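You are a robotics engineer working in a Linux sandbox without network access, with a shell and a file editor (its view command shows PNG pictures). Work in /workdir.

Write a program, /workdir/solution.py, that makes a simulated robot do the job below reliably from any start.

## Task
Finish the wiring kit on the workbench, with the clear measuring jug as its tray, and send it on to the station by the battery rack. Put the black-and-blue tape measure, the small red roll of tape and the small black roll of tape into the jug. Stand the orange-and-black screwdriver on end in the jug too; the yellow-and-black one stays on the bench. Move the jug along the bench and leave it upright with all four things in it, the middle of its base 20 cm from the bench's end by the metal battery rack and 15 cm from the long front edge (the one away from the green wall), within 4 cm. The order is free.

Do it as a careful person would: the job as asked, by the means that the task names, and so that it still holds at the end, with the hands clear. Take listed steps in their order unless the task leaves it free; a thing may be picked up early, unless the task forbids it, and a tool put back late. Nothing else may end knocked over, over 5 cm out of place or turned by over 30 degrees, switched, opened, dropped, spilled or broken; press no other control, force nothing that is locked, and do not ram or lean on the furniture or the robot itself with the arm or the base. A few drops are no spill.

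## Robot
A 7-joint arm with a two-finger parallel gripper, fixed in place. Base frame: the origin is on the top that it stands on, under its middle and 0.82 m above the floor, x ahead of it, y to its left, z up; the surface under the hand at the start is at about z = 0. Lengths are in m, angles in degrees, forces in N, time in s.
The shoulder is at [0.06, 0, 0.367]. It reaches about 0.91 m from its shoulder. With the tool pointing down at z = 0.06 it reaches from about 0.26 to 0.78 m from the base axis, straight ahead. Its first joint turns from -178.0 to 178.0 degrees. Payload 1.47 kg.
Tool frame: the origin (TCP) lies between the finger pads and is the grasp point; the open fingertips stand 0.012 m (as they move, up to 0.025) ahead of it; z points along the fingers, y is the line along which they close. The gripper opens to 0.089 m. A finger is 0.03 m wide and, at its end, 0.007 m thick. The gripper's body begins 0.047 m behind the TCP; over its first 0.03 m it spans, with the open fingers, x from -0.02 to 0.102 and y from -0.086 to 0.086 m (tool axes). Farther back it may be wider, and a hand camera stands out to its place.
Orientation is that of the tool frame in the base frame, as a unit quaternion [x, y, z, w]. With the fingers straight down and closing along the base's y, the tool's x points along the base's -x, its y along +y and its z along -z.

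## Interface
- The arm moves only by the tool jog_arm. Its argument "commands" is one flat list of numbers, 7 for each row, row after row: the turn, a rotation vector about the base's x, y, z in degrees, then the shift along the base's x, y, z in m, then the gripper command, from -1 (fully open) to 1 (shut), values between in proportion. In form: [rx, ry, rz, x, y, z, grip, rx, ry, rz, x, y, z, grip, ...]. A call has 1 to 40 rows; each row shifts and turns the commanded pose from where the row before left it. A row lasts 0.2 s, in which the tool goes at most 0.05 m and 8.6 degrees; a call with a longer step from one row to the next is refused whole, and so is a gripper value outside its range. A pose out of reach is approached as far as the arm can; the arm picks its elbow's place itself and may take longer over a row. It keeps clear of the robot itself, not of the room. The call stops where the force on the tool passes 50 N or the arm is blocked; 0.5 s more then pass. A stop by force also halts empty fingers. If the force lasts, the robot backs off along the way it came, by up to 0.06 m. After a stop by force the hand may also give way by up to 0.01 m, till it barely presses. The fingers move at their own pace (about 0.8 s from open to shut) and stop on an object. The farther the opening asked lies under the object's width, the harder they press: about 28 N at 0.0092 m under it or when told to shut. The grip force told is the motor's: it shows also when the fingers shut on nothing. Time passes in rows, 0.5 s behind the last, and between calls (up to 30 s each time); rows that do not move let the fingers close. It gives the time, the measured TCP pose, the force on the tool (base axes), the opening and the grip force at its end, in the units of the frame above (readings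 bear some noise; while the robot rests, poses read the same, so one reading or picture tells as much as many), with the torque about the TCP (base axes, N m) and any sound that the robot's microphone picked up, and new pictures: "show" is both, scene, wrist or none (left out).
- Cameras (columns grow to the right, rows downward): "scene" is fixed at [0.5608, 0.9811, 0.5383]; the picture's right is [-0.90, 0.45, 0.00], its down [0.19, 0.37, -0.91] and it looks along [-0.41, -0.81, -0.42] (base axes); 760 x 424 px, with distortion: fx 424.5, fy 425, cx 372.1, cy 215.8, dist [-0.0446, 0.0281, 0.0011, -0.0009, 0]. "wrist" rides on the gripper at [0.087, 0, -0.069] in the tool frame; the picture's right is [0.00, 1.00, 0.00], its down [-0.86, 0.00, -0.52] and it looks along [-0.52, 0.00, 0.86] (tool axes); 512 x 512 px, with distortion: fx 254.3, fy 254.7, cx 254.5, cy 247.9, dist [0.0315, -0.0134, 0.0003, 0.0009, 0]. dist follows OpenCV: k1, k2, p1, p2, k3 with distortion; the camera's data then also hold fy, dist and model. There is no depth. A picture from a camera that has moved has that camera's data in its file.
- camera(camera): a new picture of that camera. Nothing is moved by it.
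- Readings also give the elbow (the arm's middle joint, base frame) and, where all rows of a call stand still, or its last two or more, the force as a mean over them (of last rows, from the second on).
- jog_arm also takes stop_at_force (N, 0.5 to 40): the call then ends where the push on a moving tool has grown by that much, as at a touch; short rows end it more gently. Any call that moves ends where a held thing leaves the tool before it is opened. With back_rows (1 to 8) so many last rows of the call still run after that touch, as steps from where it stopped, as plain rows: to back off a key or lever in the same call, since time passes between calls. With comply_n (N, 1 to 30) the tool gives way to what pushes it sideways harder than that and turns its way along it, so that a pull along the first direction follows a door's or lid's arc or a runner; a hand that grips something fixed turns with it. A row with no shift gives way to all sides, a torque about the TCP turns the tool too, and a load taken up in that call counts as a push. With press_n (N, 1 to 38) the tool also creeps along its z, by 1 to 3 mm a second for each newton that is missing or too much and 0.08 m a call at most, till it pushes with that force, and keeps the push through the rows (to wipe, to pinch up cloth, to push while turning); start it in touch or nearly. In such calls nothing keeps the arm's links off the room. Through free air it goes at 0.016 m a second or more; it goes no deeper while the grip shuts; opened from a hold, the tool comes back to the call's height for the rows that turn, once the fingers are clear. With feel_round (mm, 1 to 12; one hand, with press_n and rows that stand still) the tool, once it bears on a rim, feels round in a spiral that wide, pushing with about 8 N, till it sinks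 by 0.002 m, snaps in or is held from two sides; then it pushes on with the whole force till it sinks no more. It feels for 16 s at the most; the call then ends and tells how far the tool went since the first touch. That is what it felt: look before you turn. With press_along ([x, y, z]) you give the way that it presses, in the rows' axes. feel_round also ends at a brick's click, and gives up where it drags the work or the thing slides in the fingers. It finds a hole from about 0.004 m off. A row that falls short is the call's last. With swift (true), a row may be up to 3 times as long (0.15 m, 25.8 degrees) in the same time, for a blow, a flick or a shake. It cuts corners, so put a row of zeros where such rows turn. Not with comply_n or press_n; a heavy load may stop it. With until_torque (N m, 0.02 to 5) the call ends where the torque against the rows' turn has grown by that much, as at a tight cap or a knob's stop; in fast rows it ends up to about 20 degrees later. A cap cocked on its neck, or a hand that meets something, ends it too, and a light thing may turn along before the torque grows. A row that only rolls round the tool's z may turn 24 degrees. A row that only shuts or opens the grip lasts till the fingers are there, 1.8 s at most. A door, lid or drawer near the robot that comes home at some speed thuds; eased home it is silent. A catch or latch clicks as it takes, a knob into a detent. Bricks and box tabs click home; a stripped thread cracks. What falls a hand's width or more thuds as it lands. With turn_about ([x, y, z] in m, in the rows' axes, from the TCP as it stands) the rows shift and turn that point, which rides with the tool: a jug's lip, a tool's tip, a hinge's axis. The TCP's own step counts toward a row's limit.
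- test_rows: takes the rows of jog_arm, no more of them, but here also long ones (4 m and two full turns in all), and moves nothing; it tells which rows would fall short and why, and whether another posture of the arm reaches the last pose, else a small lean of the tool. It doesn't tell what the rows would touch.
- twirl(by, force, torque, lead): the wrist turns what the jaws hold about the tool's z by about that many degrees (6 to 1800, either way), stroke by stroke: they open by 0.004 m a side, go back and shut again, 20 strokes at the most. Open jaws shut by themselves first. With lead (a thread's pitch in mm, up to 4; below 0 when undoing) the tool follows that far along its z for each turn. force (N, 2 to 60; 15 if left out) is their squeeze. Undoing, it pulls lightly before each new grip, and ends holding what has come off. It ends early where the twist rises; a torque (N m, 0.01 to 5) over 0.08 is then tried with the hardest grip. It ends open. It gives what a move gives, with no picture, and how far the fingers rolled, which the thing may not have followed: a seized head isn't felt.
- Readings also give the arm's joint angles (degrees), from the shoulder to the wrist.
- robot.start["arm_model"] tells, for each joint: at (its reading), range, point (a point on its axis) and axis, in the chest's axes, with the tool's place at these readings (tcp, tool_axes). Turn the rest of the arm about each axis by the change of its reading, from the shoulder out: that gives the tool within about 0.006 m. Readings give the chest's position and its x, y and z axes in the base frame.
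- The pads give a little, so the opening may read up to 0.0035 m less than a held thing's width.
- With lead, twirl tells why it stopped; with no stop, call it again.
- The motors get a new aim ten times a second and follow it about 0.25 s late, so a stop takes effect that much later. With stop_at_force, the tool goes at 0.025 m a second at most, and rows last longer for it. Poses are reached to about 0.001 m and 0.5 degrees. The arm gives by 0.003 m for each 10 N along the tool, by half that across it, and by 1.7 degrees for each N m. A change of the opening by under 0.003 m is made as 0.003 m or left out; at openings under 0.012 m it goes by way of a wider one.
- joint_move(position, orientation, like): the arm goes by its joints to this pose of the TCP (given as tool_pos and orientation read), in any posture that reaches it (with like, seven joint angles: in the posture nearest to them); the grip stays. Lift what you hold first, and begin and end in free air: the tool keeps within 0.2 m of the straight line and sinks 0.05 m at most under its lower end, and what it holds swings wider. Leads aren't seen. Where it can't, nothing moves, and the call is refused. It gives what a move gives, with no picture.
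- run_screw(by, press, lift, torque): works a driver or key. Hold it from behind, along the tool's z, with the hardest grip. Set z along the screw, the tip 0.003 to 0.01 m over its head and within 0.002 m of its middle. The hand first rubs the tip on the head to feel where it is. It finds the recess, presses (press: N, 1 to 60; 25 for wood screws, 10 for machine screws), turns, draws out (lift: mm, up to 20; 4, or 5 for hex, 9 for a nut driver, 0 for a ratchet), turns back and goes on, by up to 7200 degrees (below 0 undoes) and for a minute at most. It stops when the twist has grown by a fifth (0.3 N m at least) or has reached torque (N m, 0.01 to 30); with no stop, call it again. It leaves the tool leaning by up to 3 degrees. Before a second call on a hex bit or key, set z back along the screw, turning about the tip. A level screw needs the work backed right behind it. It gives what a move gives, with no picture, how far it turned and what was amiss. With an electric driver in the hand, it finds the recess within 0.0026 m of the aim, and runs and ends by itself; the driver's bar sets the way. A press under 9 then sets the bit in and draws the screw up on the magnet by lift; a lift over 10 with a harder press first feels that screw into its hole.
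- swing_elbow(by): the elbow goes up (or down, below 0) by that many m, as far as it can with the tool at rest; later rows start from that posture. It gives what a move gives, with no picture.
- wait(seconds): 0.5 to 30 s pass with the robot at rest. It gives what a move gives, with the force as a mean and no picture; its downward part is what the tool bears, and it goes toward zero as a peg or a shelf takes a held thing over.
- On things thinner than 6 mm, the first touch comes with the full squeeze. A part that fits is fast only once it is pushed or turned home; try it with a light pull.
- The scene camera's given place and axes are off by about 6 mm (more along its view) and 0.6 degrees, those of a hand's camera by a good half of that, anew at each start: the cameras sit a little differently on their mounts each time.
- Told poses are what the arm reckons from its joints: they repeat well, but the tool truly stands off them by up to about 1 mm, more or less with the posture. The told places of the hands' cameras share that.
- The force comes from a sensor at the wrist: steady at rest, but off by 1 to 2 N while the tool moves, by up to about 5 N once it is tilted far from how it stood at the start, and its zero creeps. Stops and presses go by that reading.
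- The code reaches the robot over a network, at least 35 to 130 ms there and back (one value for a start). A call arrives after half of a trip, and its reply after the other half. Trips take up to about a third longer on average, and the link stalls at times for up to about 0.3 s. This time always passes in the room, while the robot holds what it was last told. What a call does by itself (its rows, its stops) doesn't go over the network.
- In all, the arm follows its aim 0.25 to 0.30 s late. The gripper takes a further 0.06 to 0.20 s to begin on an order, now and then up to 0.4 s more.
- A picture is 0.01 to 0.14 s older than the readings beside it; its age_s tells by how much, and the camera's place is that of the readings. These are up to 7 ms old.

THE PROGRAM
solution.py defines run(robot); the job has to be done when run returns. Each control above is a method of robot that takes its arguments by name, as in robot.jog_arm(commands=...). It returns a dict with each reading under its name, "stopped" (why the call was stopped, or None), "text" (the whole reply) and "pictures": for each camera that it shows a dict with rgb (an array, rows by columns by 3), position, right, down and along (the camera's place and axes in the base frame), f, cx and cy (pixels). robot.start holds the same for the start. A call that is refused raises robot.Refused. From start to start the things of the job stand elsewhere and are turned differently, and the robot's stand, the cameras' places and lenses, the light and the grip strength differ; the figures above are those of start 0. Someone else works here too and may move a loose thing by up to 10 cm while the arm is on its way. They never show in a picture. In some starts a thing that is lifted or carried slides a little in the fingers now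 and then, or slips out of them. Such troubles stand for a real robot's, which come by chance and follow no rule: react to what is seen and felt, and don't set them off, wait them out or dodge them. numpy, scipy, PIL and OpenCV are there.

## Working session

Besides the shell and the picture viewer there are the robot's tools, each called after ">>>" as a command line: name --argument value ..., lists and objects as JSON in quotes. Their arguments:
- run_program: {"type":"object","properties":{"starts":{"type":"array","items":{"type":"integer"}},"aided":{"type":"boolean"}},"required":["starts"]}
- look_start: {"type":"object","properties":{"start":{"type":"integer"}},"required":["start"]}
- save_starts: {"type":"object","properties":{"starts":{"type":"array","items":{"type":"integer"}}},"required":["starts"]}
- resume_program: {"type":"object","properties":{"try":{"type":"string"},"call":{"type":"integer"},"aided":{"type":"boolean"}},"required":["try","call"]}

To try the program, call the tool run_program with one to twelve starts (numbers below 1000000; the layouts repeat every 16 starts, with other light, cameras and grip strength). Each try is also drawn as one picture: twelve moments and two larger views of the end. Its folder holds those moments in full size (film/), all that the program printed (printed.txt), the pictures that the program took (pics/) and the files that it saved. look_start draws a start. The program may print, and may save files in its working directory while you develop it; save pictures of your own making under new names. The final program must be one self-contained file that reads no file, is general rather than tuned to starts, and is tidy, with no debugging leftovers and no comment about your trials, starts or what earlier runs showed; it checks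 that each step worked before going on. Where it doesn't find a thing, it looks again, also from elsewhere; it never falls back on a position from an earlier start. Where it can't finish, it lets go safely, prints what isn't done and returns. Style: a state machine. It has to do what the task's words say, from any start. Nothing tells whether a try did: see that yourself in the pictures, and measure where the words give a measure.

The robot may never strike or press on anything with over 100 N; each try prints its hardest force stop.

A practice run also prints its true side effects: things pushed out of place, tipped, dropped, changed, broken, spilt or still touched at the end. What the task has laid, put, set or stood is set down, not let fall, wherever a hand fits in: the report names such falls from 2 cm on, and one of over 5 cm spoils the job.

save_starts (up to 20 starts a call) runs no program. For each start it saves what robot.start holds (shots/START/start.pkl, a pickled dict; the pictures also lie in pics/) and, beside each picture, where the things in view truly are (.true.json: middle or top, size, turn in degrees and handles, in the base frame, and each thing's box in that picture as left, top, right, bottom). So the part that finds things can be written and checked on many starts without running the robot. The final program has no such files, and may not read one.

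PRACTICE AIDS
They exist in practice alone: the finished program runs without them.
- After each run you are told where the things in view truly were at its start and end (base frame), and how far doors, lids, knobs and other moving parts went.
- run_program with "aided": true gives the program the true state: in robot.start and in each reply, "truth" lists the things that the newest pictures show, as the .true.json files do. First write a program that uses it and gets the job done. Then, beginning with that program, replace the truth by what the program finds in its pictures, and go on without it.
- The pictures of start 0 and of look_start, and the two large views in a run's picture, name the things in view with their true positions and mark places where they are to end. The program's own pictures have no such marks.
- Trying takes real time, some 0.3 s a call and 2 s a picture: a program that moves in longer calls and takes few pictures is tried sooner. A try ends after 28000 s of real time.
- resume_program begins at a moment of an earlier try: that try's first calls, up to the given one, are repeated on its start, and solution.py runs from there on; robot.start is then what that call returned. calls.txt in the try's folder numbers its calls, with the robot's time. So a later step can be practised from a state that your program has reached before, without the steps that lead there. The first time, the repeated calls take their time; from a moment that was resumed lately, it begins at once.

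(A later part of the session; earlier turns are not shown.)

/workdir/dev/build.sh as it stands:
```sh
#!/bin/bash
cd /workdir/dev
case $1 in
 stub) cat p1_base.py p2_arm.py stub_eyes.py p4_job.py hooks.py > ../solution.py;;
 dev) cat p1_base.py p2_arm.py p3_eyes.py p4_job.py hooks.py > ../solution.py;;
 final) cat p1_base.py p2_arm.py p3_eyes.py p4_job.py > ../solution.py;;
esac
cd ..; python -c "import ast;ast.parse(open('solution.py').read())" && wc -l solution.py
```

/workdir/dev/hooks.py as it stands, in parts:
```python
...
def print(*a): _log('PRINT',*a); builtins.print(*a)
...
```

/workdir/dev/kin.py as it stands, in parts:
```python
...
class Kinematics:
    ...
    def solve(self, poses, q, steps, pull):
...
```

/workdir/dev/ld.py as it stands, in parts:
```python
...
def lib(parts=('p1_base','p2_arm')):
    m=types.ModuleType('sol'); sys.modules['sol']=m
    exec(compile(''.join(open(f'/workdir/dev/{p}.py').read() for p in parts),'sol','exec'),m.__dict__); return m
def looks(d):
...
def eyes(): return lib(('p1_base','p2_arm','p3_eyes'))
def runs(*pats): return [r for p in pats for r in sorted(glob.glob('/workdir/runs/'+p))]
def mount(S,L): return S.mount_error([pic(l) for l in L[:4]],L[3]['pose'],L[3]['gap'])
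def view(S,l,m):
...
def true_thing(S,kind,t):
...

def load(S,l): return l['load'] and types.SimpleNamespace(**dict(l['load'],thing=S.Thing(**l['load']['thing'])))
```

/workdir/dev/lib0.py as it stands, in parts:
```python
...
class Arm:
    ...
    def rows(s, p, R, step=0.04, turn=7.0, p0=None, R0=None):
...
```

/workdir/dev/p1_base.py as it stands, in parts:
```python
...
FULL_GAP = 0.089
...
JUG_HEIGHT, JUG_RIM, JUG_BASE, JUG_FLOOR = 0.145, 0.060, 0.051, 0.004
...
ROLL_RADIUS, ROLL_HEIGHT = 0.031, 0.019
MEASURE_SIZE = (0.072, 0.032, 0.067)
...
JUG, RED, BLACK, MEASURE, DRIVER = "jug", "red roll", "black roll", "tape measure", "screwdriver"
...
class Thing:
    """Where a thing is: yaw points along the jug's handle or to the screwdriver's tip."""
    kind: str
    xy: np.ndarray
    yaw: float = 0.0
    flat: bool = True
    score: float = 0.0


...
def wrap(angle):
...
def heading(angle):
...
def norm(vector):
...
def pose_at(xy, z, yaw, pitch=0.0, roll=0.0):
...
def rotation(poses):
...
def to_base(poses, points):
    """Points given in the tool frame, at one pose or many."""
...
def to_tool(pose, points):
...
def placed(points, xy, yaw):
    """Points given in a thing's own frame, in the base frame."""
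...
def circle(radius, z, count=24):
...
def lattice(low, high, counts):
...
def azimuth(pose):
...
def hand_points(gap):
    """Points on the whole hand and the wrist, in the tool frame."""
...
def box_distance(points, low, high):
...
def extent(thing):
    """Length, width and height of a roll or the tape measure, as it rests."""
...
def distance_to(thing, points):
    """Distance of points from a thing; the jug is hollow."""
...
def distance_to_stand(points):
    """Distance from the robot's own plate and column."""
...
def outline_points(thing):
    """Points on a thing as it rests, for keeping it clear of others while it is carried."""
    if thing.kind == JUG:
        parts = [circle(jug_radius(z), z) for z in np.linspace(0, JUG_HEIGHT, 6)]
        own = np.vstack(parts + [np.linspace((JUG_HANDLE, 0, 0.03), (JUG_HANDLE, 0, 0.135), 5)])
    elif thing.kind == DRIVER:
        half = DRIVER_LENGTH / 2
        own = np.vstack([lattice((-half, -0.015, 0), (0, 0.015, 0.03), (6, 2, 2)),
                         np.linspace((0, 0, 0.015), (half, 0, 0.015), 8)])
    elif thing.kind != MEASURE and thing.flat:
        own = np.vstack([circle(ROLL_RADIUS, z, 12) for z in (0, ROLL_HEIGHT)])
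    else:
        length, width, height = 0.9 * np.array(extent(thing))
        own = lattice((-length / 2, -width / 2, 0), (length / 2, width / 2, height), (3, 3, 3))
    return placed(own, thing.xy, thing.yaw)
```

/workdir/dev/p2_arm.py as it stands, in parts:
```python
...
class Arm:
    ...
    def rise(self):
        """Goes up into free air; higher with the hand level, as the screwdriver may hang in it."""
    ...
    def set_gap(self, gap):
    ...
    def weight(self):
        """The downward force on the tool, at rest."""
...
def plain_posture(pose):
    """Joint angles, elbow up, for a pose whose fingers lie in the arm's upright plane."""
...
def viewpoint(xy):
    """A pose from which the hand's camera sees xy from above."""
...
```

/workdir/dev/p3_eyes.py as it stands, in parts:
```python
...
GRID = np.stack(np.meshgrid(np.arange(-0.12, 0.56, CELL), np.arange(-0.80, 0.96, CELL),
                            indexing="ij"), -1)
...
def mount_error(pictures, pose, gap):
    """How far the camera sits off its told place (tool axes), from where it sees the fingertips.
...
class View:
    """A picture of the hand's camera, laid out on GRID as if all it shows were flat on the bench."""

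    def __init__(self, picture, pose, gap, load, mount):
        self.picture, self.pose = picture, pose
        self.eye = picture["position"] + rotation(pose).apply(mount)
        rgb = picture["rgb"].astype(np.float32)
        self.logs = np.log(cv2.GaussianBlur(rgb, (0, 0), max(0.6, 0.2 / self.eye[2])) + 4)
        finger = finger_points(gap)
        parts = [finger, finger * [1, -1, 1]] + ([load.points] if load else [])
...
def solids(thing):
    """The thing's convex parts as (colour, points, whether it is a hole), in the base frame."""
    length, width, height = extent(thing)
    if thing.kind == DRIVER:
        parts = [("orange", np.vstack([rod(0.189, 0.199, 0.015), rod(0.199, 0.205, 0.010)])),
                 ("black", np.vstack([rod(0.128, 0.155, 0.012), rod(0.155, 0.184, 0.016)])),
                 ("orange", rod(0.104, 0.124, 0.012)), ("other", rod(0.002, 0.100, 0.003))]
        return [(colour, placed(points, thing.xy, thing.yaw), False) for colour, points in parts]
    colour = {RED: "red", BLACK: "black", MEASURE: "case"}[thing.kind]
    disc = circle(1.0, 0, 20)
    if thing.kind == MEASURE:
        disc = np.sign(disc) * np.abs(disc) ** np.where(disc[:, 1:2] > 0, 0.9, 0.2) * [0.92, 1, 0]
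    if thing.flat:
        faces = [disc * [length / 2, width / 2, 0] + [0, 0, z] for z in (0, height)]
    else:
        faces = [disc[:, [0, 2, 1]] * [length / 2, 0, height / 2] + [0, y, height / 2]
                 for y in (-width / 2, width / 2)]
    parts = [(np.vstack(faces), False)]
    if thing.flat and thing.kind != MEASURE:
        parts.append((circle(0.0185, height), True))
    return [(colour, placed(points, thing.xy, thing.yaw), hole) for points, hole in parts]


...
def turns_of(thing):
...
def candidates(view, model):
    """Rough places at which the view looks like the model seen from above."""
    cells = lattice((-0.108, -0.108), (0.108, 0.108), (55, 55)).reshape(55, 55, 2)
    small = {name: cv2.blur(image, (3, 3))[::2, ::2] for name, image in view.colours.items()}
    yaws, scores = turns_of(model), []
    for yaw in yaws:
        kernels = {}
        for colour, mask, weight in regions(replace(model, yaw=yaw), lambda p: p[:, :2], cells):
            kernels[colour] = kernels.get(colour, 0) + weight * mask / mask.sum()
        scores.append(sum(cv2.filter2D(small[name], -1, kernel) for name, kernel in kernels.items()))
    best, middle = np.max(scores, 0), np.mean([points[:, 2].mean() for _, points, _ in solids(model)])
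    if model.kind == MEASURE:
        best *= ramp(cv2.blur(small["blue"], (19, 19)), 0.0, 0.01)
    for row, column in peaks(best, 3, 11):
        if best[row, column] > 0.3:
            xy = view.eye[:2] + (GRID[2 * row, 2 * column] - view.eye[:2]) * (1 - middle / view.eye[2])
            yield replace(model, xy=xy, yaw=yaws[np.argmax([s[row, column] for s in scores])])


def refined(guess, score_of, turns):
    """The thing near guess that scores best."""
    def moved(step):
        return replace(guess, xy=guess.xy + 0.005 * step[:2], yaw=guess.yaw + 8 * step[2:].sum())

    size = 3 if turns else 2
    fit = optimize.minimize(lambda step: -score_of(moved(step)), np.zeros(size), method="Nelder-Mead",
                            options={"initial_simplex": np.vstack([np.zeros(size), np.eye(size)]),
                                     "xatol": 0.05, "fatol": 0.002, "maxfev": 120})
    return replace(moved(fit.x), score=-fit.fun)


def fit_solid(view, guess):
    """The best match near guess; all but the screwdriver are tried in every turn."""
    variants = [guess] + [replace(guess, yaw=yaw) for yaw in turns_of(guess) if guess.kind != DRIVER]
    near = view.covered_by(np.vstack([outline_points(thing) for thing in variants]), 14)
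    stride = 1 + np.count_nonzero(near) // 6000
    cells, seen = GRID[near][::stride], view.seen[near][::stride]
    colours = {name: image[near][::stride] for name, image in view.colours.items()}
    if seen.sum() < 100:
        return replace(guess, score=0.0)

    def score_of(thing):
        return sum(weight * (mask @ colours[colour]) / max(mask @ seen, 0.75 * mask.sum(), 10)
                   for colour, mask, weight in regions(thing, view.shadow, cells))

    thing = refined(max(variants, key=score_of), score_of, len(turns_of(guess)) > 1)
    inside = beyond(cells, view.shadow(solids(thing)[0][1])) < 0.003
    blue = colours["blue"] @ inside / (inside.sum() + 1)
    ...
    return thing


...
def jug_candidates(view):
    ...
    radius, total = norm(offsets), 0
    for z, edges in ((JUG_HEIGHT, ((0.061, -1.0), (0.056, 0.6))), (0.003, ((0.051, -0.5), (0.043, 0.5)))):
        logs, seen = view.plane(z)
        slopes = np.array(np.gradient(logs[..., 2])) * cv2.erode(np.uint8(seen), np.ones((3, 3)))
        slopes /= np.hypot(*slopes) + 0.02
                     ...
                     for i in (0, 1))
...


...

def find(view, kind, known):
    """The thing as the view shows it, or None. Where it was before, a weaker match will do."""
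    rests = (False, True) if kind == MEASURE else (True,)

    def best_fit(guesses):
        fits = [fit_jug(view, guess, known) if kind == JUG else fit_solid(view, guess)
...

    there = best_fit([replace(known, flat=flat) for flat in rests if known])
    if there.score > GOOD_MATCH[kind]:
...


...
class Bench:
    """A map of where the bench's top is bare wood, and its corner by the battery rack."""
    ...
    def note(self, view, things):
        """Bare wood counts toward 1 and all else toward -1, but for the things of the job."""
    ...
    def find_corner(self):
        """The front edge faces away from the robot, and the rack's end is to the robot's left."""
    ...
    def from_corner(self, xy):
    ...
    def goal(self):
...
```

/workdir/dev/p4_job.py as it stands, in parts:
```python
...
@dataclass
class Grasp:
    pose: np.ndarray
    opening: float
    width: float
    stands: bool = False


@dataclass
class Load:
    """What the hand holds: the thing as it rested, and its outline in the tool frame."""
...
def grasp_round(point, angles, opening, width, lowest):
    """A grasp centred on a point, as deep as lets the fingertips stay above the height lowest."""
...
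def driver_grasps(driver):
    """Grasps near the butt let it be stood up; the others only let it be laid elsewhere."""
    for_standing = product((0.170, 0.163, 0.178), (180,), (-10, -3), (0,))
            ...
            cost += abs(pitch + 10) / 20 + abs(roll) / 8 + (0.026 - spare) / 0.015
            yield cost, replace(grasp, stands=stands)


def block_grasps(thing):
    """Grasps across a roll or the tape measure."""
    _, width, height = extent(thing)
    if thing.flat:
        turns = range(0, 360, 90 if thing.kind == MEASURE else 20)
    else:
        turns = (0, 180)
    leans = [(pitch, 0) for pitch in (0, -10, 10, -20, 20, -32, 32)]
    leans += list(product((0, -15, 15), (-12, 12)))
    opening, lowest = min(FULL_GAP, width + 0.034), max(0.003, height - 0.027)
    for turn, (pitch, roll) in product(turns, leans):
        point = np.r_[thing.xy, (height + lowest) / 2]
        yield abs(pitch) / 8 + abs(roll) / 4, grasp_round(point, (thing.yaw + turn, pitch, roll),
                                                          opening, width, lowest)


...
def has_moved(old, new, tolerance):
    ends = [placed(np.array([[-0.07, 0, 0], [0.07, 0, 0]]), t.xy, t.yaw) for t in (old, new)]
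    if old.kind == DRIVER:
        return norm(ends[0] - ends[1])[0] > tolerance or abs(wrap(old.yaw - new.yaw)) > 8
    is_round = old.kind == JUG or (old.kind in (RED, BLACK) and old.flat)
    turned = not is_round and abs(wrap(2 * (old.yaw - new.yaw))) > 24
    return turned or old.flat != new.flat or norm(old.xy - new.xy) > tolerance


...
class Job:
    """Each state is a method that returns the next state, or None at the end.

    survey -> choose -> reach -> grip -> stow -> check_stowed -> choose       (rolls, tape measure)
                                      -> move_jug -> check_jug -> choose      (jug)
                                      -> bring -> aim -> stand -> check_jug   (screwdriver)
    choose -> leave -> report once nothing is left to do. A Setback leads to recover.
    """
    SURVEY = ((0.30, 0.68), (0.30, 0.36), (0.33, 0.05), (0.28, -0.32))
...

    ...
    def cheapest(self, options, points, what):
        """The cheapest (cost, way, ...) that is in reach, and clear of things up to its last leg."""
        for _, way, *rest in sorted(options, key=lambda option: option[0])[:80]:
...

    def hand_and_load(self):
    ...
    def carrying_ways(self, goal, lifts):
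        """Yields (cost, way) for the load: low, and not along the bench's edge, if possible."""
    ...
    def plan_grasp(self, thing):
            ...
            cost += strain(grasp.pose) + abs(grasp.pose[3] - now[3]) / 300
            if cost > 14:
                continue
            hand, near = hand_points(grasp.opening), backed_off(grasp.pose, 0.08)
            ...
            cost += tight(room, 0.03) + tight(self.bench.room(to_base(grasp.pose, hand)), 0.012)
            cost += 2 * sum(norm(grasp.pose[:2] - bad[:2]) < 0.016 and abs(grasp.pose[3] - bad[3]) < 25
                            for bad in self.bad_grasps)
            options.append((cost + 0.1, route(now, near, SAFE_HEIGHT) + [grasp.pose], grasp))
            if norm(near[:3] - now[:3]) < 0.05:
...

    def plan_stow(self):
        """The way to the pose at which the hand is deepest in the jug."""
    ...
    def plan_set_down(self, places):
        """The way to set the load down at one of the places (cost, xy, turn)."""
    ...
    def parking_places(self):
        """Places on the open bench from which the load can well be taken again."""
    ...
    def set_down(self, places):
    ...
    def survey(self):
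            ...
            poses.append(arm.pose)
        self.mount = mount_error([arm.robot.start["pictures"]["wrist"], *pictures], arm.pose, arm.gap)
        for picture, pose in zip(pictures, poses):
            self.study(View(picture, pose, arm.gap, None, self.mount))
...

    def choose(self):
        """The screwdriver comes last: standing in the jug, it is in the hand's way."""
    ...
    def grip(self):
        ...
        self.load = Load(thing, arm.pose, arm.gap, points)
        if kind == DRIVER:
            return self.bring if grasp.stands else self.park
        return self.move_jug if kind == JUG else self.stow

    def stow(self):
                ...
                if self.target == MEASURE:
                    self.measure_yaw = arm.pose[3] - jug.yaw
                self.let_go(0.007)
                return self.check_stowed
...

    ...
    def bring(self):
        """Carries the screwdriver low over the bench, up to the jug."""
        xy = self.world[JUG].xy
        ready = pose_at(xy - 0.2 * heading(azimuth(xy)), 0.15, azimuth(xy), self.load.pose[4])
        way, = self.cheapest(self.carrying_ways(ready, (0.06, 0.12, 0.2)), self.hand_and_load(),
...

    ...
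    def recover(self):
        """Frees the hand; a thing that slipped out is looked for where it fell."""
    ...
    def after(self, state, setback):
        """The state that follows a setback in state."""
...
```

```bash
cd /workdir; cat > dev/t_flip.py <<'E'
import sys; sys.path.insert(0,'/workdir/dev')
from ld import *
from dataclasses import replace
S=eyes()
for r in runs(*sys.argv[1:]):
    L=looks(r); m=mount(S,L); out=[]
    for l in L:
        if 'reach_screw' not in l['name']: continue
        t=l['known']['screwdriver']; th=true_thing(S,S.DRIVER,t); v=view(S,l,m)
        a=S.fit_solid(v,th); b=S.fit_solid(v,replace(th,xy=th.xy-0.108*S.heading(th.yaw),yaw=th.yaw+180))
        out.append('%s %.2f/%.2f'%('hi' if l['pose'][2]>.3 else 'lo',a.score,b.score))
    print(r[-11:],*out,sep='  ')
E
python dev/t_flip.py '011*' '012*' '013*'; for r in runs/013_start34 runs/013_start39; do grep -n -B6 -A6 'PRINT Setback' $r/log.txt | cut -c1-200; done
```

```text
011_start25  hi 0.81/0.53  lo 0.59/0.39  lo 0.61/0.41
011_start26  hi 0.78/0.53  lo 0.56/0.35  hi 0.75/0.61  lo 0.46/0.36  lo 0.49/0.40  hi 0.75/0.59  lo 0.46/0.36  lo 0.55/0.47  hi 0.74/0.59  lo 0.47/0.37  lo 0.50/0.39  hi 0.75/0.59  lo 0.46/0.37  lo 0.48/0.38
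011_start27  hi 0.81/0.53  lo 0.64/0.40  lo 0.65/0.43
012_start28  hi 0.82/0.55  lo 0.71/0.49  hi 0.79/0.56  lo 0.64/0.45  lo 0.67/0.48
012_start29  hi 0.79/0.49  lo 0.75/0.56
012_start30  hi 0.70/0.45  lo 0.62/0.40  lo 0.62/0.42  hi 0.69/0.43  lo 0.59/0.38  lo 0.59/0.40  hi 0.65/0.50  lo 0.72/0.61  lo 0.71/0.62
012_start31  hi 0.81/0.55  lo 0.65/0.47  lo 0.65/0.47  hi 0.78/0.52  lo 0.73/0.58
013_start32  hi 0.78/0.50  lo 0.77/0.45  lo 0.78/0.45  hi 0.77/0.51  lo 0.77/0.57  lo 0.78/0.56
013_start33  hi 0.78/0.60  lo 0.59/0.46  lo 0.61/0.49
013_start34  hi 0.82/0.59  lo 0.75/0.52  lo 0.74/0.54
013_start35  hi 0.81/0.53  lo 0.75/0.54
013_start36  hi 0.81/0.58  lo 0.53/0.34  lo 0.58/0.38
013_start37  hi 0.72/0.56  lo 0.76/0.62  lo 0.76/0.62
013_start38  hi 0.78/0.49  lo 0.78/0.60  lo 0.77/0.60  hi 0.78/0.52  lo 0.78/0.56
013_start39  hi 0.81/0.57  lo 0.73/0.57  hi 0.69/0.45  lo 0.74/0.52
013_start40  hi 0.63/0.48  lo 0.71/0.60
9-  study L05_reach_black 1.3s jug(0.319 0.059 90 s0.72 e1 y-2) scr(0.208 -0.205 88 s0.79 e5 y-2) bla(0.277 0.511 0 s0.71 e0) red(0.370 0.399 0 s0.63 e0) tap(0.272 0.244 104 up s0.84 e3 y0)
10-  plan take the black roll #0 of 232 cost 0.14 legs 4 [0.277, 0.511, 0.023, 60.0, 0.0, 0.0] 0.089
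11-  still L06_reach_black True bla(0.275 0.509 0 s0.64 e2)
12-> close_in black roll t25.1 [0.276, 0.511, 0.103] [60.0, -0.0, 0.0] gap 0.0887 Fz 0.2 J [66, 35, 2, 108, -1, 37, 8] elb 0.58
13-  feel left 0.0012 None
14-  still L07_close_in_black False GONE
15:PRINT Setback: the black roll isn't between the fingers
16-> recover black roll t29.2 [0.276, 0.511, 0.024] [60.0, -0.0, 0.0] gap 0.0887 Fz 0.3 J [66, 46, 2, 106, -2, 29, 8] elb 0.54
17-> reach black roll t32.0 [0.277, 0.511, 0.084] [60.0, -0.0, 0.0] gap 0.0887 Fz 0.1 J [65, 38, 2, 108, -2, 35, 8] elb 0.57
18-  study L08_reach_black 1.1s jug(0.319 0.059 90 s0.72 e1 y-2) scr(0.208 -0.205 88 s0.79 e5 y-2) bla(0.341 0.553 0 s0.75 e1) red(0.370 0.399 0 s0.63 e0) tap(0.271 0.244 105 up s0.83 e4 y1)
19-  study L09_reach_black 0.6s jug(0.319 0.059 90 s0.72 e1 y-2) scr(0.208 -0.205 88 s0.79 e5 y-2) bla(0.341 0.552 0 s0.74 e1) red(0.370 0.399 0 s0.65 e0) tap(0.272 0.244 98 up s0.77 e3 y-6)
20-  plan take the black roll #0 of 232 cost 0.12 legs 4 [0.341, 0.552, 0.023, 60.0, 0.0, 0.0] 0.089
21-  still L10_reach_black True bla(0.339 0.551 0 s0.68 e2)
14-> close_in black roll t28.3 [0.391, 0.542, 0.103] [60.0, 0.0, -0.0] gap 0.0888 Fz 0.1 J [58, 48, 1, 84, -2, 48, 0] elb 0.52
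15-  feel left 0.0005 None
16-  still L08_close_in_black True bla(0.393 0.542 0 s0.62 e1)
17-> grip black roll t33.1 [0.392, 0.542, 0.023] [60.0, -0.0, 0.0] gap 0.0888 Fz 0.1 J [57, 58, 2, 81, -2, 41, -1] elb 0.48
18-> stow black roll t35.3 [0.392, 0.542, 0.022] [60.0, -0.0, 0.0] gap 0.0616 Fz 0.2 J [57, 58, 2, 81, -2, 41, -1] elb 0.48
19-  plan get into the jug #0 of 180 cost 15.84 legs 4 [0.364, 0.06, 0.122, 60.0, 0.0, 0.0] 
20:PRINT Setback: the arm was stopped: stopped in row 13: the held thing left the tool; the commanded pose is now the measured one
21-> recover black roll t38.9 [0.345, 0.286, 0.198] [60.0, 0.0, 0.0] gap 0.0196 Fz 0.0 J [48, 0, -3, 141, 0, 39, -15] elb 0.66
22-  study L09_recover_black 0.8s scr(0.256 -0.189 130 s0.69 e10 y-3) jug(0.365 0.064 -171 s0.79 e3 y-1) bla(0.353 0.402 0 s0.78 e3) red(0.307 0.295 0 s0.78 e2) tap(0.233 0.383 84 up s0.83 e3 y1)
23-> reach black roll t44.0 [0.318, 0.258, 0.36] [45.0, 11.0, -0.0] gap 0.0776 Fz 0.1 J [44, -30, 1, 143, 0, 57, 0] elb 0.65
24-  study L10_reach_black 1.4s scr(0.256 -0.189 130 s0.69 e10 y-3) jug(0.365 0.064 -171 s0.79 e3 y-1) bla(0.354 0.403 0 s0.78 e4) red(0.307 0.297 0 s0.77 e4) tap(0.232 0.385 91 up s0.76 e3 y8)
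25-  plan take the black roll #0 of 205 cost 0.18 legs 4 [0.354, 0.403, 0.023, 40.0, 0.0, 0.0] 0.089
26-  still L11_reach_black False bla(0.352 0.398 0 s0.72 e1)
--
103-> grip screwdriver t182.5 [0.298, -0.249, 0.03] [-48.0, -10.0, -0.0] gap 0.058 Fz -0.2 J [-43, 26, -2, 144, 4, 21, -1] elb 0.61
104-> bring screwdriver t183.7 [0.299, -0.249, 0.03] [-48.0, -10.0, -0.0] gap 0.0336 Fz 0.3 J [-43, 26, -2, 144, 4, 21, -1] elb 0.61
105-  plan carry the screwdriver #1 of 3 cost 3.40 legs 4 [0.206, 0.385, 0.15, 69.286, -10.077, 0.0] 
106-> aim screwdriver t188.6 [0.205, 0.386, 0.15] [69.0, -10.0, -0.0] gap 0.034 Fz -0.9 J [22, 20, 47, 131, -20, 48, 15] elb 0.63
107-  study L38_aim_screwdriver 0.1s jug(0.276 0.572 174 s0.63 e1 y1)
108-  sits_straight L38_aim_screwdriver False
109:PRINT Setback: the screwdriver has shifted in the fingers
110-> recover screwdriver t191.9 [0.253, 0.511, 0.361] [69.0, 15.0, -0.0] gap 0.0324 Fz -0.7 J [60, 3, 10, 113, -1, 49, 0] elb 0.66
111-> put_back screwdriver t193.5 [0.253, 0.511, 0.36] [69.0, 15.0, -0.0] gap 0.0324 Fz -0.7 J [60, 3, 10, 113, -1, 49, 0] elb 0.66
112-  plan set the screwdriver down #0 of 1017 cost 2.77 legs 3 [0.355, 0.39, 0.03, 72.29, -10.077, -0.191] 
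113-  feel left 0.0087 stopped in row 11: the force on the tool changed by as much as was asked; the commanded pose now lies on the row's line, as far along as the tool got
114-> let_go screwdriver t203.3 [0.354, 0.39, 0.037] [72.0, -10.0, -0.0] gap 0.032 Fz -0.9 J [52, 40, 2, 112, -7, 38, -12] elb 0.56
115-> reach screwdriver t205.5 [0.357, 0.398, 0.087] [72.0, -10.0, -0.0] gap 0.0492 Fz -0.1 J [52, 34, 3, 112, -6, 44, -13] elb 0.58
```

```bash
cd /workdir; python - <<'E'
import sys; sys.path.insert(0,'dev')
from ld import *
S=lib()
seen=set(); rows=[]
for r in runs('013*','012*','011*','008*'):
    n=int(r.split('start')[1])%16
    if n in seen: continue
    seen.add(n); L=looks(r); k=L[4]['known']; g=L[-1]['goal']
    rows.append((n,g,{a:(np.round(true_thing(S,a,t).xy,2).tolist(),int(t['yaw'])) for a,t in k.items()}))
for n,g,k in sorted(rows,key=lambda r:r[0]): print(n,g,*['%s %s %d'%(a[:3],*k[a]) for a in ('jug','black roll','red roll','tape measure','screwdriver','spare') if a in k],sep=' | ')
E
```

```text
0 | [0.27 0.62] | jug [0.27, 0.08] 67 | bla [0.37, 0.48] 168 | red [0.38, 0.36] -119 | tap [0.23, 0.52] 99 | scr [0.3, -0.3] -89 | spa [0.35, -0.14] 90
1 | [0.27 0.62] | jug [0.26, 0.07] -16 | bla [0.27, 0.59] -146 | red [0.26, 0.32] 4 | tap [0.18, 0.5] -169 | scr [0.24, -0.31] 1 | spa [0.39, -0.2] 90
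2 | [0.27 0.62] | jug [0.32, 0.06] 92 | bla [0.28, 0.51] 91 | red [0.37, 0.4] 139 | tap [0.28, 0.24] -76 | scr [0.21, -0.2] 90 | spa [0.31, -0.2] 90
3 | [0.27 0.62] | jug [0.37, 0.06] -179 | bla [0.38, 0.59] 143 | red [0.36, 0.25] -10 | tap [0.34, 0.75] -84 | scr [0.22, -0.31] 94 | spa [0.35, -0.16] 90
4 | [0.27 0.62] | jug [0.25, 0.09] 85 | bla [0.3, 0.48] 107 | red [0.39, 0.14] 43 | tap [0.24, 0.36] 23 | scr [0.27, -0.4] -10 | spa [0.4, -0.2] 90
5 | [0.27 0.62] | jug [0.35, 0.05] -90 | bla [0.26, 0.54] -14 | red [0.4, 0.22] -87 | tap [0.33, 0.34] 139 | scr [0.32, -0.38] 178 | spa [0.39, -0.2] 90
6 | [0.22 0.62] | jug [0.23, 0.1] 18 | bla [0.18, 0.62] 78 | red [0.29, 0.26] 165 | tap [0.31, 0.4] -65 | scr [0.2, -0.14] -98 | spa [0.3, -0.17] 90
7 | [0.27 0.57] | jug [0.36, 0.06] -170 | bla [0.39, 0.54] -23 | red [0.31, 0.29] 173 | tap [0.23, 0.38] -97 | scr [0.25, -0.2] 133 | spa [0.38, -0.25] 90
8 | [0.27 0.57] | jug [0.35, 0.05] 91 | bla [0.29, 0.24] 114 | red [0.2, 0.39] -125 | tap [0.23, 0.55] 0 | scr [0.29, -0.3] -177 | spa [0.35, -0.16] 90
9 | [0.27 0.62] | jug [0.26, 0.1] -122 | bla [0.35, 0.48] -10 | red [0.25, 0.27] 130 | tap [0.35, 0.35] 69 | scr [0.33, -0.39] 9 | spa [0.32, -0.2] 90
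10 | [0.27 0.62] | jug [0.25, 0.11] 28 | bla [0.18, 0.6] -147 | red [0.39, 0.45] -11 | tap [0.34, 0.61] -126 | scr [0.24, -0.22] 55 | spa [0.35, -0.13] 90
11 | [0.27 0.62] | jug [0.27, 0.03] 76 | bla [0.32, 0.32] -80 | red [0.22, 0.28] 85 | tap [0.35, 0.47] 161 | scr [0.33, -0.38] 21 | spa [0.28, -0.2] 90
12 | [0.27 0.62] | jug [0.25, 0.1] -38 | bla [0.25, 0.44] 124 | red [0.4, 0.38] -108 | tap [0.33, 0.69] -123 | scr [0.22, -0.18] 74 | spa [0.35, -0.15] 90
13 | [0.27 0.62] | jug [0.36, 0.1] 88 | bla [0.18, 0.59] 149 | red [0.24, 0.44] -31 | tap [0.4, 0.48] 63 | scr [0.38, -0.12] -90 | spa [0.31, -0.2] 90
14 | [0.27 0.57] | jug [0.33, 0.1] -83 | bla [0.27, 0.3] -175 | red [0.2, 0.16] 163 | tap [0.29, 0.45] -49 | scr [0.3, -0.43] 79 | spa [0.37, -0.25] 90
15 | [0.27 0.62] | jug [0.29, 0.09] -120 | bla [0.38, 0.46] -31 | red [0.22, 0.33] 63 | tap [0.28, 0.53] -26 | scr [0.24, -0.26] 70 | spa [0.41, -0.2] 90
```

```bash
cd /workdir; cat > dev/t_plan.py <<'E'
"""offline planner test on random layouts"""
import sys,time; sys.path.insert(0,'/workdir/dev')
from ld import *
import kin
from scipy.spatial.transform import Rotation
from scipy import ndimage
S=lib(('p1_base','p2_arm','p3_eyes','p4_job'))
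start=pickle.load(open('/workdir/shots/8/start.pkl','rb')); K=kin.Kinematics(start)
kin.frames=lambda P:S.rotation(P).as_matrix()
class FA(S.Arm):
    pose=None
    def __init__(s): s.grip=-1
    def reaches(s,way):
        P=np.array(way); q=np.radians([S.plain_posture(p) for p in P]); q,e,_=K.solve(P,q,30,0.0)
        return (e<0.002).all() and np.abs(P[:,3]-S.azimuth(P)).max()<176
L=looks('/workdir/runs/013_start35'); m=mount(S,L); B=S.Bench()
for l in L[:4]:
    th=[true_thing(S,k,t) for k,t in L[4]['known'].items() if k!='spare']
    B.note(view(S,l,m),th)
B.find_corner()
B.bare[(S.box_distance(S.GRID,(0.30,-0.32),(0.42,0.0))<0)]=1
bare0=B.bare.copy()
def layout(rng,moved):
    W={}
    sp=np.array([rng.uniform(.28,.41),rng.uniform(-.25,-.13)])
    spare=S.Thing(S.DRIVER,sp,90)
    def ok(t,gap):
        p=S.outline_points(t)
        if B.room(p)<0.004 or S.distance_to_stand(p*[1,1,0]+[0,0,.07]).min()<0.012 or p[:,0].max()>0.44 or p[:,1].max()>0.81: return False
        return all(S.distance_to(o,p).min()>gap and S.norm(o.xy-t.xy)>0.06 for o in [*W.values(),spare] if o.kind!=t.kind or o is spare)
    R={S.JUG:((.22,.38),(.02,.12)),S.DRIVER:((.19,.39),(-.46,-.11))}
    for k in (S.JUG,S.BLACK,S.RED,S.MEASURE,S.DRIVER):
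        rx,ry=R.get(k,((.17,.41),(.13,.77)))
        while True:
            t=S.Thing(k,np.array([rng.uniform(*rx),rng.uniform(*ry)]),rng.uniform(-180,180),k!=S.MEASURE)
            if ok(t,0.03): W[k]=t; break
    if moved:
        k=list(W)[rng.integers(5)]
        for _ in range(50):
            t=S.replace(W[k],xy=W[k].xy+rng.uniform(.05,.1)*S.heading(rng.uniform(0,360)),yaw=W[k].yaw+rng.uniform(-30,30))
            if ok(t,0.01): W[k]=t; break
    return W,spare
def setbench(spare):
    B.bare=bare0.copy()
    if spare: B.bare[S.distance_to(spare,np.dstack([S.GRID,0*S.GRID[...,0]+.01]))<0]=-1
    clutter=ndimage.binary_opening(B.bare<-0.2,np.ones((2,2)))&(B.from_corner(S.GRID).max(-1)<-0.008)
    B.distance=S.CELL*(ndimage.distance_transform_edt(~clutter)-ndimage.distance_transform_edt(clutter))
def take(j,k):
    t=j.world[k]; j.arm.pose=S.viewpoint(t.xy); j.target=k
    if not j.arm.reaches([j.arm.pose]): print('   viewpoint unreachable',t)
    way,g=j.plan_grasp(t); j.arm.pose=g.pose; j.world.pop(k)
    pts=S.to_tool(g.pose,S.outline_points(t)); j.load=S.Load(t,g.pose,g.width,pts); j.grasp=g
    room=B.room(S.to_base(g.pose,S.hand_points(g.opening)))
    if room<0.002: print('   tight clutter',k,np.round(t.xy,2),round(t.yaw),'room %.3f'%room)
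    return g
for seed in range(int(sys.argv[1]),int(sys.argv[2])):
    rng=np.random.default_rng(seed); setbench(None); W,spare=layout(rng,seed%2); setbench(spare)
    j=S.Job.__new__(S.Job); j.arm=FA(); j.bench=B; j.world=dict(W); j.bad_grasps=[]; j.inside=set(); j.load=None; j.measure_yaw=0
    todo=[S.BLACK,S.RED,S.MEASURE,S.JUG,S.DRIVER]; blocked=[]; notes=[]
    while todo:
        c=[k for k in todo if k not in blocked and (k!=S.DRIVER or len(todo)==1)]
        if not c: notes.append('STUCK'); break
        k=c[0]; before=dict(j.world)
        try:
            g=take(j,k)
            if k==S.JUG:
                pl=[(0,B.goal(),t) for t in range(-180,180,15)]
                way,xy,turn=j.plan_set_down(pl); j.world[k]=S.replace(j.load.thing,xy=xy,yaw=j.load.thing.yaw+turn)
            elif k==S.DRIVER:
                if not g.stands:
                    way,xy,turn=j.plan_set_down(j.parking_places()); j.world[k]=S.replace(j.load.thing,xy=xy,yaw=j.load.thing.yaw+turn); notes.append('park'); 
                    if notes.count('park')>2: notes.append('STUCK'); break
                    continue
                xy=j.world[S.JUG].xy
                ready=S.pose_at(xy-0.2*S.heading(S.azimuth(xy)),0.15,S.azimuth(xy),j.load.pose[4])
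                j.cheapest(j.carrying_ways(ready,(0.06,0.12,0.2)),j.hand_and_load(),'carry')
            else: j.plan_stow()
            todo.remove(k); blocked=[]
        except S.Blocked as e:
            notes.append('%s(%s %s %d)'%(str(e)[16:],k,np.round(before[k].xy,2),before[k].yaw)); blocked.append(k); j.world=before
    if notes and notes!=['park']: print(seed,notes,'jug',np.round(W[S.JUG].xy,2),round(W[S.JUG].yaw),flush=True)
print('done')
E
(OMP_NUM_THREADS=1 timeout 560 python dev/t_plan.py 0 120 > /tmp/pa.txt 2>&1 &) ; OMP_NUM_THREADS=1 timeout 550 python dev/t_plan.py 120 240 > /tmp/pb.txt 2>&1; sleep 10; cat /tmp/pa.txt /tmp/pb.txt | cut -c1-260
```

```text
9 ['to take the tape measure(tape measure [0.19 0.13] 119)'] jug [0.32 0.1 ] 78
41 ['to take the tape measure(tape measure [0.31 0.75] 154)', 'to take the tape measure(tape measure [0.31 0.75] 154)', 'STUCK'] jug [0.24 0.1 ] 126
56 ['to take the tape measure(tape measure [0.37 0.76] -53)', 'to take the tape measure(tape measure [0.37 0.76] -53)', 'STUCK'] jug [0.26 0.08] -51
85 ['to take the tape measure(tape measure [0.29 0.18] 171)'] jug [0.29 0.07] 137
done
121 ['to take the tape measure(tape measure [0.33 0.73] -28)', 'to take the tape measure(tape measure [0.33 0.73] -28)', 'STUCK'] jug [0.35 0.08] 34
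   tight clutter screwdriver [ 0.27 -0.08] 81 room -0.004
147 ['to take the tape measure(tape measure [0.39 0.16] 150)'] jug [0.32 0.08] 99
174 ['to take the tape measure(tape measure [0.39 0.17] 10)'] jug [0.37 0.06] -139
175 ['to take the tape measure(tape measure [0.41 0.74] 118)', 'to take the tape measure(tape measure [0.41 0.74] 118)', 'STUCK'] jug [0.23 0.02] -140
   tight clutter screwdriver [ 0.2  -0.19] 64 room 0.001
   tight clutter screwdriver [ 0.23 -0.43] 43 room -0.004
   tight clutter screwdriver [ 0.21 -0.38] 2 room -0.004
223 ['to take the tape measure(tape measure [0.39 0.75] 9)', 'to take the tape measure(tape measure [0.39 0.75] 9)', 'STUCK'] jug [0.35 0.1 ] 44
done
```

```bash
cd /workdir; mkdir -p dev/bak1; cp dev/p[1-4]*.py dev/hooks.py dev/bak1/; python - <<'E'
import re
def sub(path, pairs):
    s=open(path).read()
    for a,b in pairs:
        assert s.count(a)==1,(path,a,s.count(a))
        s=s.replace(a,b)
    open(path,'w').write(s)

sub('dev/p1_base.py',[
('''    """Where a thing is: yaw points along the jug's handle or to the screwdriver's tip."""
''','''    """Where a thing is: yaw points along the jug's handle or to the screwdriver's tip.

    The tape measure and the screwdriver either lie flat or stand; score rates the sighting.
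    """
'''),
('''    if thing.kind == MEASURE:
        length, thick, height = MEASURE_SIZE
    else:
        length, thick, height = 2 * ROLL_RADIUS, ROLL_HEIGHT, 2 * ROLL_RADIUS
    return (length, height, thick) if thing.flat else (length, thick, height)
''','''    if thing.kind != MEASURE:
        return 2 * ROLL_RADIUS, 2 * ROLL_RADIUS, ROLL_HEIGHT
    length, thick, height = MEASURE_SIZE
    return (length, height, thick) if thing.flat else (length, thick, height)
'''),
('''    elif thing.kind != MEASURE and thing.flat:
        own = np.vstack([circle(ROLL_RADIUS, z, 12) for z in (0, ROLL_HEIGHT)])
    else:
        length, width, height = 0.9 * np.array(extent(thing))
        own = lattice((-length / 2, -width / 2, 0), (length / 2, width / 2, height), (3, 3, 3))
    return placed(own, thing.xy, thing.yaw)

''','''    elif thing.kind == MEASURE:
        length, width, height = 0.9 * np.array(extent(thing))
        own = lattice((-length / 2, -width / 2, 0), (length / 2, width / 2, height), (3, 3, 3))
    else:
        own = np.vstack([circle(ROLL_RADIUS, z, 12) for z in (0, ROLL_HEIGHT)])
    return placed(own, thing.xy, thing.yaw)
'''),
])

sub('dev/p3_eyes.py',[
('''"""A picture of the hand's camera, laid out on GRID as if all it shows were flat on the bench."""''',
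 '''"""A picture of the hand's camera, laid out on GRID as if all in it lay flat on the bench."""'''),
('''    if thing.flat and thing.kind != MEASURE:
        parts.append''','''    if thing.kind != MEASURE:
        parts.append'''),
('''    if thing.flat:
        return range(0, 360, 30) if thing.kind == MEASURE else (0,)
    return range(0, 180, 30)
''','''    if thing.kind == MEASURE:
        return range(0, 360 if thing.flat else 180, 30)
    return (0,)
'''),
('''        scores.append(sum(cv2.filter2D(small[name], -1, kernel) for name, kernel in kernels.items()))
    best, middle = np.max(scores, 0), np.mean([points[:, 2].mean() for _, points, _ in solids(model)])
''','''        scores.append(sum(cv2.filter2D(small[name], -1, kernels[name]) for name in kernels))
    best = np.max(scores, 0)
    parallax = 1 - np.mean([points[:, 2].mean() for _, points, _ in solids(model)]) / view.eye[2]
'''),
('''(GRID[2 * row, 2 * column] - view.eye[:2]) * (1 - middle / view.eye[2])''','''(GRID[2 * row, 2 * column] - view.eye[:2]) * parallax'''),
('''    size = 3 if turns else 2
    fit = optimize.minimize(lambda step: -score_of(moved(step)), np.zeros(size), method="Nelder-Mead",
                            options={"initial_simplex": np.vstack([np.zeros(size), np.eye(size)]),
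                                     "xatol": 0.05, "fatol": 0.002, "maxfev": 120})
''','''    steps = np.eye(4, 3, -1) if turns else np.eye(3, 2, -1)
    fit = optimize.minimize(
        lambda step: -score_of(moved(step)), steps[0], method="Nelder-Mead",
        options={"initial_simplex": steps, "xatol": 0.05, "fatol": 0.002, "maxfev": 120})
'''),
('''    variants = [guess] + [replace(guess, yaw=yaw) for yaw in turns_of(guess) if guess.kind != DRIVER]
''','''    yaws = () if guess.kind == DRIVER else turns_of(guess)
    variants = [guess] + [replace(guess, yaw=yaw) for yaw in yaws]
'''),
('''    for z, edges in ((JUG_HEIGHT, ((0.061, -1.0), (0.056, 0.6))), (0.003, ((0.051, -0.5), (0.043, 0.5)))):
''','''    for z, edges in ((JUG_HEIGHT, ((0.061, -1.0), (0.056, 0.6))),
                     (0.003, ((0.051, -0.5), (0.043, 0.5)))):
'''),
('''def find(view, kind, known):
    """The thing as the view shows it, or None. Where it was before, a weaker match will do."""
    rests = (False, True) if kind == MEASURE else (True,)

''','''def lookalikes(thing):
    """The ways in which the thing may rest and yet look much the same from afar."""
    if thing.kind == MEASURE:
        return [replace(thing, flat=flat) for flat in (False, True)]
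    if thing.kind == DRIVER:
        about_grip = thing.xy - 0.108 * heading(thing.yaw)
        return [thing, replace(thing, xy=about_grip, yaw=thing.yaw + 180)]
    return [thing]


def find(view, kind, known):
    """The thing as the view shows it, or None. Where it was before, a weaker match will do."""
    rests = (False, True) if kind == MEASURE else (True,)

'''),
('''best_fit([replace(known, flat=flat) for flat in rests if known])''','''best_fit(lookalikes(known) if known else [])'''),
])

sub('dev/p4_job.py',[
('''class Grasp:
    pose: np.ndarray
    opening: float
    width: float
    stands: bool = False
''','''class Grasp:
    """A makeshift grasp serves only to lay the thing where a better one is possible."""
    pose: np.ndarray
    opening: float
    width: float
    makeshift: bool = False
'''),
('''    """Grasps near the butt let it be stood up; the others only let it be laid elsewhere."""''',
 '''    """Only a grasp near the butt lets the screwdriver be stood in the jug."""'''),
('''yield cost, replace(grasp, stands=stands)''','''yield cost, replace(grasp, makeshift=not stands)'''),
('''    """Grasps across a roll or the tape measure."""
    _, width, height = extent(thing)
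    if thing.flat:
        turns = range(0, 360, 90 if thing.kind == MEASURE else 20)
    else:
        turns = (0, 180)
    leans = [(pitch, 0) for pitch in (0, -10, 10, -20, 20, -32, 32)]
    leans += list(product((0, -15, 15), (-12, 12)))
    opening, lowest = min(FULL_GAP, width + 0.034), max(0.003, height - 0.027)
    for turn, (pitch, roll) in product(turns, leans):
        point = np.r_[thing.xy, (height + lowest) / 2]
        yield abs(pitch) / 8 + abs(roll) / 4, grasp_round(point, (thing.yaw + turn, pitch, roll),
                                                          opening, width, lowest)
''','''    """Grasps across a roll or the tape measure; that goes deepest into the jug by its faces."""
    length, width, height = extent(thing)
    leans = [(pitch, 0) for pitch in (0, -10, 10, -20, 20, -32, 32)]
    leans += list(product((0, -15, 15), (-12, 12)))
    for turn, (pitch, roll) in product(range(0, 360, 90 if thing.kind == MEASURE else 20), leans):
        by_ends = not thing.flat and turn in (90, 270)
        span, depth = (length, 0.048) if by_ends else (width, 0.027)
        lowest = max(0.003, height - depth)
        point = np.r_[thing.xy, (lowest + min(height, lowest + 0.027)) / 2]
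        grasp = grasp_round(point, (thing.yaw + turn, pitch, roll), min(FULL_GAP, span + 0.034),
                            span, lowest)
        yield abs(pitch) / 8 + abs(roll) / 4 + 5 * by_ends, replace(grasp, makeshift=by_ends)
'''),
('''    is_round = old.kind == JUG or (old.kind in (RED, BLACK) and old.flat)
    turned = not is_round and abs(wrap(2 * (old.yaw - new.yaw))) > 24
''','''    turned = old.kind == MEASURE and abs(wrap(2 * (old.yaw - new.yaw))) > 24
'''),
('''    ends = [placed(np.array([[-0.07, 0, 0], [0.07, 0, 0]]), t.xy, t.yaw) for t in (old, new)]
    if old.kind == DRIVER:
        return norm(ends[0] - ends[1])[0] > tolerance or abs(wrap(old.yaw - new.yaw)) > 8
''','''    if old.kind == DRIVER:
        grip_shift = old.xy - new.xy - 0.07 * (heading(old.yaw) - heading(new.yaw))
        return norm(grip_shift) > tolerance or abs(wrap(old.yaw - new.yaw)) > 8
'''),
('''    survey -> choose -> reach -> grip -> stow -> check_stowed -> choose       (rolls, tape measure)
                                      -> move_jug -> check_jug -> choose      (jug)
                                      -> bring -> aim -> stand -> check_jug   (screwdriver)
    choose -> leave -> report once nothing is left to do. A Setback leads to recover.
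''','''    survey -> choose -> reach -> close_in -> grip, and from there back to choose by way of
        stow -> check_stowed                  for the rolls and the tape measure,
        move_jug -> check_jug                 for the jug,
        bring -> aim -> stand -> check_jug    for the screwdriver,
        park                                  after a makeshift grasp.
    A Setback leads to recover, then put_back or find_lost where needed, and on to choose.
    choose -> leave -> report once nothing is left that can be done.
'''),
('''"""The cheapest (cost, way, ...) that is in reach, and clear of things up to its last leg."""''',
 '''"""The cheapest (cost, way, ...) that is in reach, and clear up to its last leg."""'''),
('''            cost += 2 * sum(norm(grasp.pose[:2] - bad[:2]) < 0.016 and abs(grasp.pose[3] - bad[3]) < 25
                            for bad in self.bad_grasps)
''','''            offsets = [grasp.pose - bad for bad in self.bad_grasps]
            cost += 2 * sum(norm(offset[:2]) < 0.016 and abs(offset[3]) < 25 for offset in offsets)
'''),
('''        self.mount = mount_error([arm.robot.start["pictures"]["wrist"], *pictures], arm.pose, arm.gap)
''','''        first = arm.robot.start["pictures"]["wrist"]
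        self.mount = mount_error([first, *pictures], arm.pose, arm.gap)
'''),
('''        if kind == DRIVER:
            return self.bring if grasp.stands else self.park
        return self.move_jug if kind == JUG else self.stow
''','''        if grasp.makeshift:
            return self.park
        return {JUG: self.move_jug, DRIVER: self.bring}.get(kind, self.stow)
'''),
('''                    self.measure_yaw = arm.pose[3] - jug.yaw
''','''                    turn = arm.pose[3] - self.load.pose[3]
                    self.measure_yaw = self.load.thing.yaw + turn - jug.yaw
'''),
('''        xy = self.world[JUG].xy
        ready =''','''        xy = self.world[JUG].xy if JUG in self.world else self.bench.goal()
        ready ='''),
])
E
awk 'length>100{print FILENAME": "FNR": "length}' dev/p[1-4]*.py
sed -i 's/if not g.stands:/if False:/; s/^            if k==S.JUG:$/            if g.makeshift:\n                way,xy,turn=j.plan_set_down(j.parking_places()); j.world[k]=S.replace(j.load.thing,xy=xy,yaw=j.load.thing.yaw+turn); notes.append("park "+k)\n                if len(notes)>4: notes.append("STUCK"); break\n                continue\n            if k==S.JUG:/; s/notes!=\[.park.\]/notes!=["park screwdriver"]/' dev/t_plan.py
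(OMP_NUM_THREADS=1 timeout 500 python dev/t_plan.py 0 120 > /tmp/pa.txt 2>&1 &) ; OMP_NUM_THREADS=1 timeout 500 python dev/t_plan.py 120 240 > /tmp/pb.txt 2>&1; sleep 10; cat /tmp/pa.txt /tmp/pb.txt | cut -c1-260
```

```text
9 ['to take the tape measure(tape measure [0.19 0.13] 119)'] jug [0.32 0.1 ] 78
41 ['park tape measure'] jug [0.24 0.1 ] 126
56 ['to take the tape measure(tape measure [0.37 0.76] -53)', 'to take the tape measure(tape measure [0.37 0.76] -53)', 'STUCK'] jug [0.26 0.08] -51
85 ['park tape measure'] jug [0.29 0.07] 137
done
121 ['park tape measure', 'park screwdriver'] jug [0.35 0.08] 34
   tight clutter screwdriver [ 0.27 -0.08] 81 room -0.004
147 ['park tape measure'] jug [0.32 0.08] 99
164 ['park tape measure'] jug [0.28 0.04] -117
174 ['park tape measure'] jug [0.37 0.06] -139
175 ['to take the tape measure(tape measure [0.41 0.74] 118)', 'to take the tape measure(tape measure [0.41 0.74] 118)', 'STUCK'] jug [0.23 0.02] -140
   tight clutter screwdriver [ 0.2  -0.19] 64 room 0.001
   tight clutter screwdriver [ 0.23 -0.43] 43 room -0.004
   tight clutter screwdriver [ 0.21 -0.38] 2 room -0.004
223 ['to take the tape measure(tape measure [0.39 0.75] 9)', 'to take the tape measure(tape measure [0.39 0.75] 9)', 'STUCK'] jug [0.35 0.1 ] 44
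done
```

```bash
cd /workdir; python - <<'E'
s=open('dev/p4_job.py').read()
s=s.replace("leans += list(product((0, -15, 15), (-12, 12)))","leans += list(product((0, -15, 15, -32, 32), (-12, 12)))")
s=s.replace("            if cost > 14:\n","            if cost > 17:\n")
open('dev/p4_job.py','w').write(s)
E
for s in 56 175 223 9; do OMP_NUM_THREADS=1 python dev/t_plan.py $s $((s+1)); done
cat > dev/scramble.py <<'E'


# ---- development only: rearrange the things with the robot, then do the job afresh
class Scrambler(Job):
    def choose(self):
        if not self.plan: return None
        self.target=self.plan[0][0]
        return self.reach
    def grip(self):
        Job.grip(self); return self.drop_at
    def plan_grasp(self,thing):
        global grasps
        want=self.plan[0][2]; g0=grasps
        if want: grasps=lambda t:[(0.1*c,g) for c,g in g0(t) if want(g)]
        try: return Job.plan_grasp(self,thing)
        finally: grasps=g0
    def drop_at(self):
        kind,places,_=self.plan[0]; th=self.load.thing
        self.set_down([(0.5*i,np.array(xy),wrap(yaw-th.yaw)) for i,(xy,yaw) in enumerate(places)])
        print('PLACED',kind,np.round(self.world[kind].xy,3),round(float(wrap(self.world[kind].yaw))))
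        self.plan.pop(0); return self.choose
def _drive(job,robot):
    state=job.survey
    while state:
        try: state=state()
        except (Setback,robot.Refused) as e: state=job.after(state,e)
def run(robot):
    s=Scrambler(robot); s.plan=scenario(np.random.default_rng(int(robot.start['pictures']['wrist']['cx']*1000)),robot); _drive(s,robot)
    s.arm.rise(); s.arm.set_gap(FULL_GAP); s.arm.weight()
    print('SCRAMBLED at',s.arm.reading['time_s'])
    job=Job(robot); job.arm=s.arm; _drive(job,robot)
E
cat > dev/sc_far.py <<'E'
def scenario(rng,robot):
    return [(MEASURE,[((0.33,0.74),y) for y in (160,-20,150,-30,170,-10)],lambda g:g.makeshift and abs(g.pose[4])>25 and g.pose[5]==0),
            (RED,[((0.19,0.77),y) for y in range(0,360,20)]+[((0.40,0.62),y) for y in range(0,360,20)],lambda g:g.pose[4]==20 and g.pose[5]==0)]
E
cat >> dev/build.sh <<'E'
E
sed -i '/^ stub/d; s#^ final)# sc) cat p1_base.py p2_arm.py p3_eyes.py p4_job.py hooks.py scramble.py $2 > ../solution.py;;\n final)#' dev/build.sh; dev/build.sh sc sc_far.py
```

```text
56 ['park tape measure'] jug [0.26 0.08] -51
done
done
done
9 ['to take the tape measure(tape measure [0.19 0.13] 119)'] jug [0.32 0.1 ] 78
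done
1509 solution.py
```

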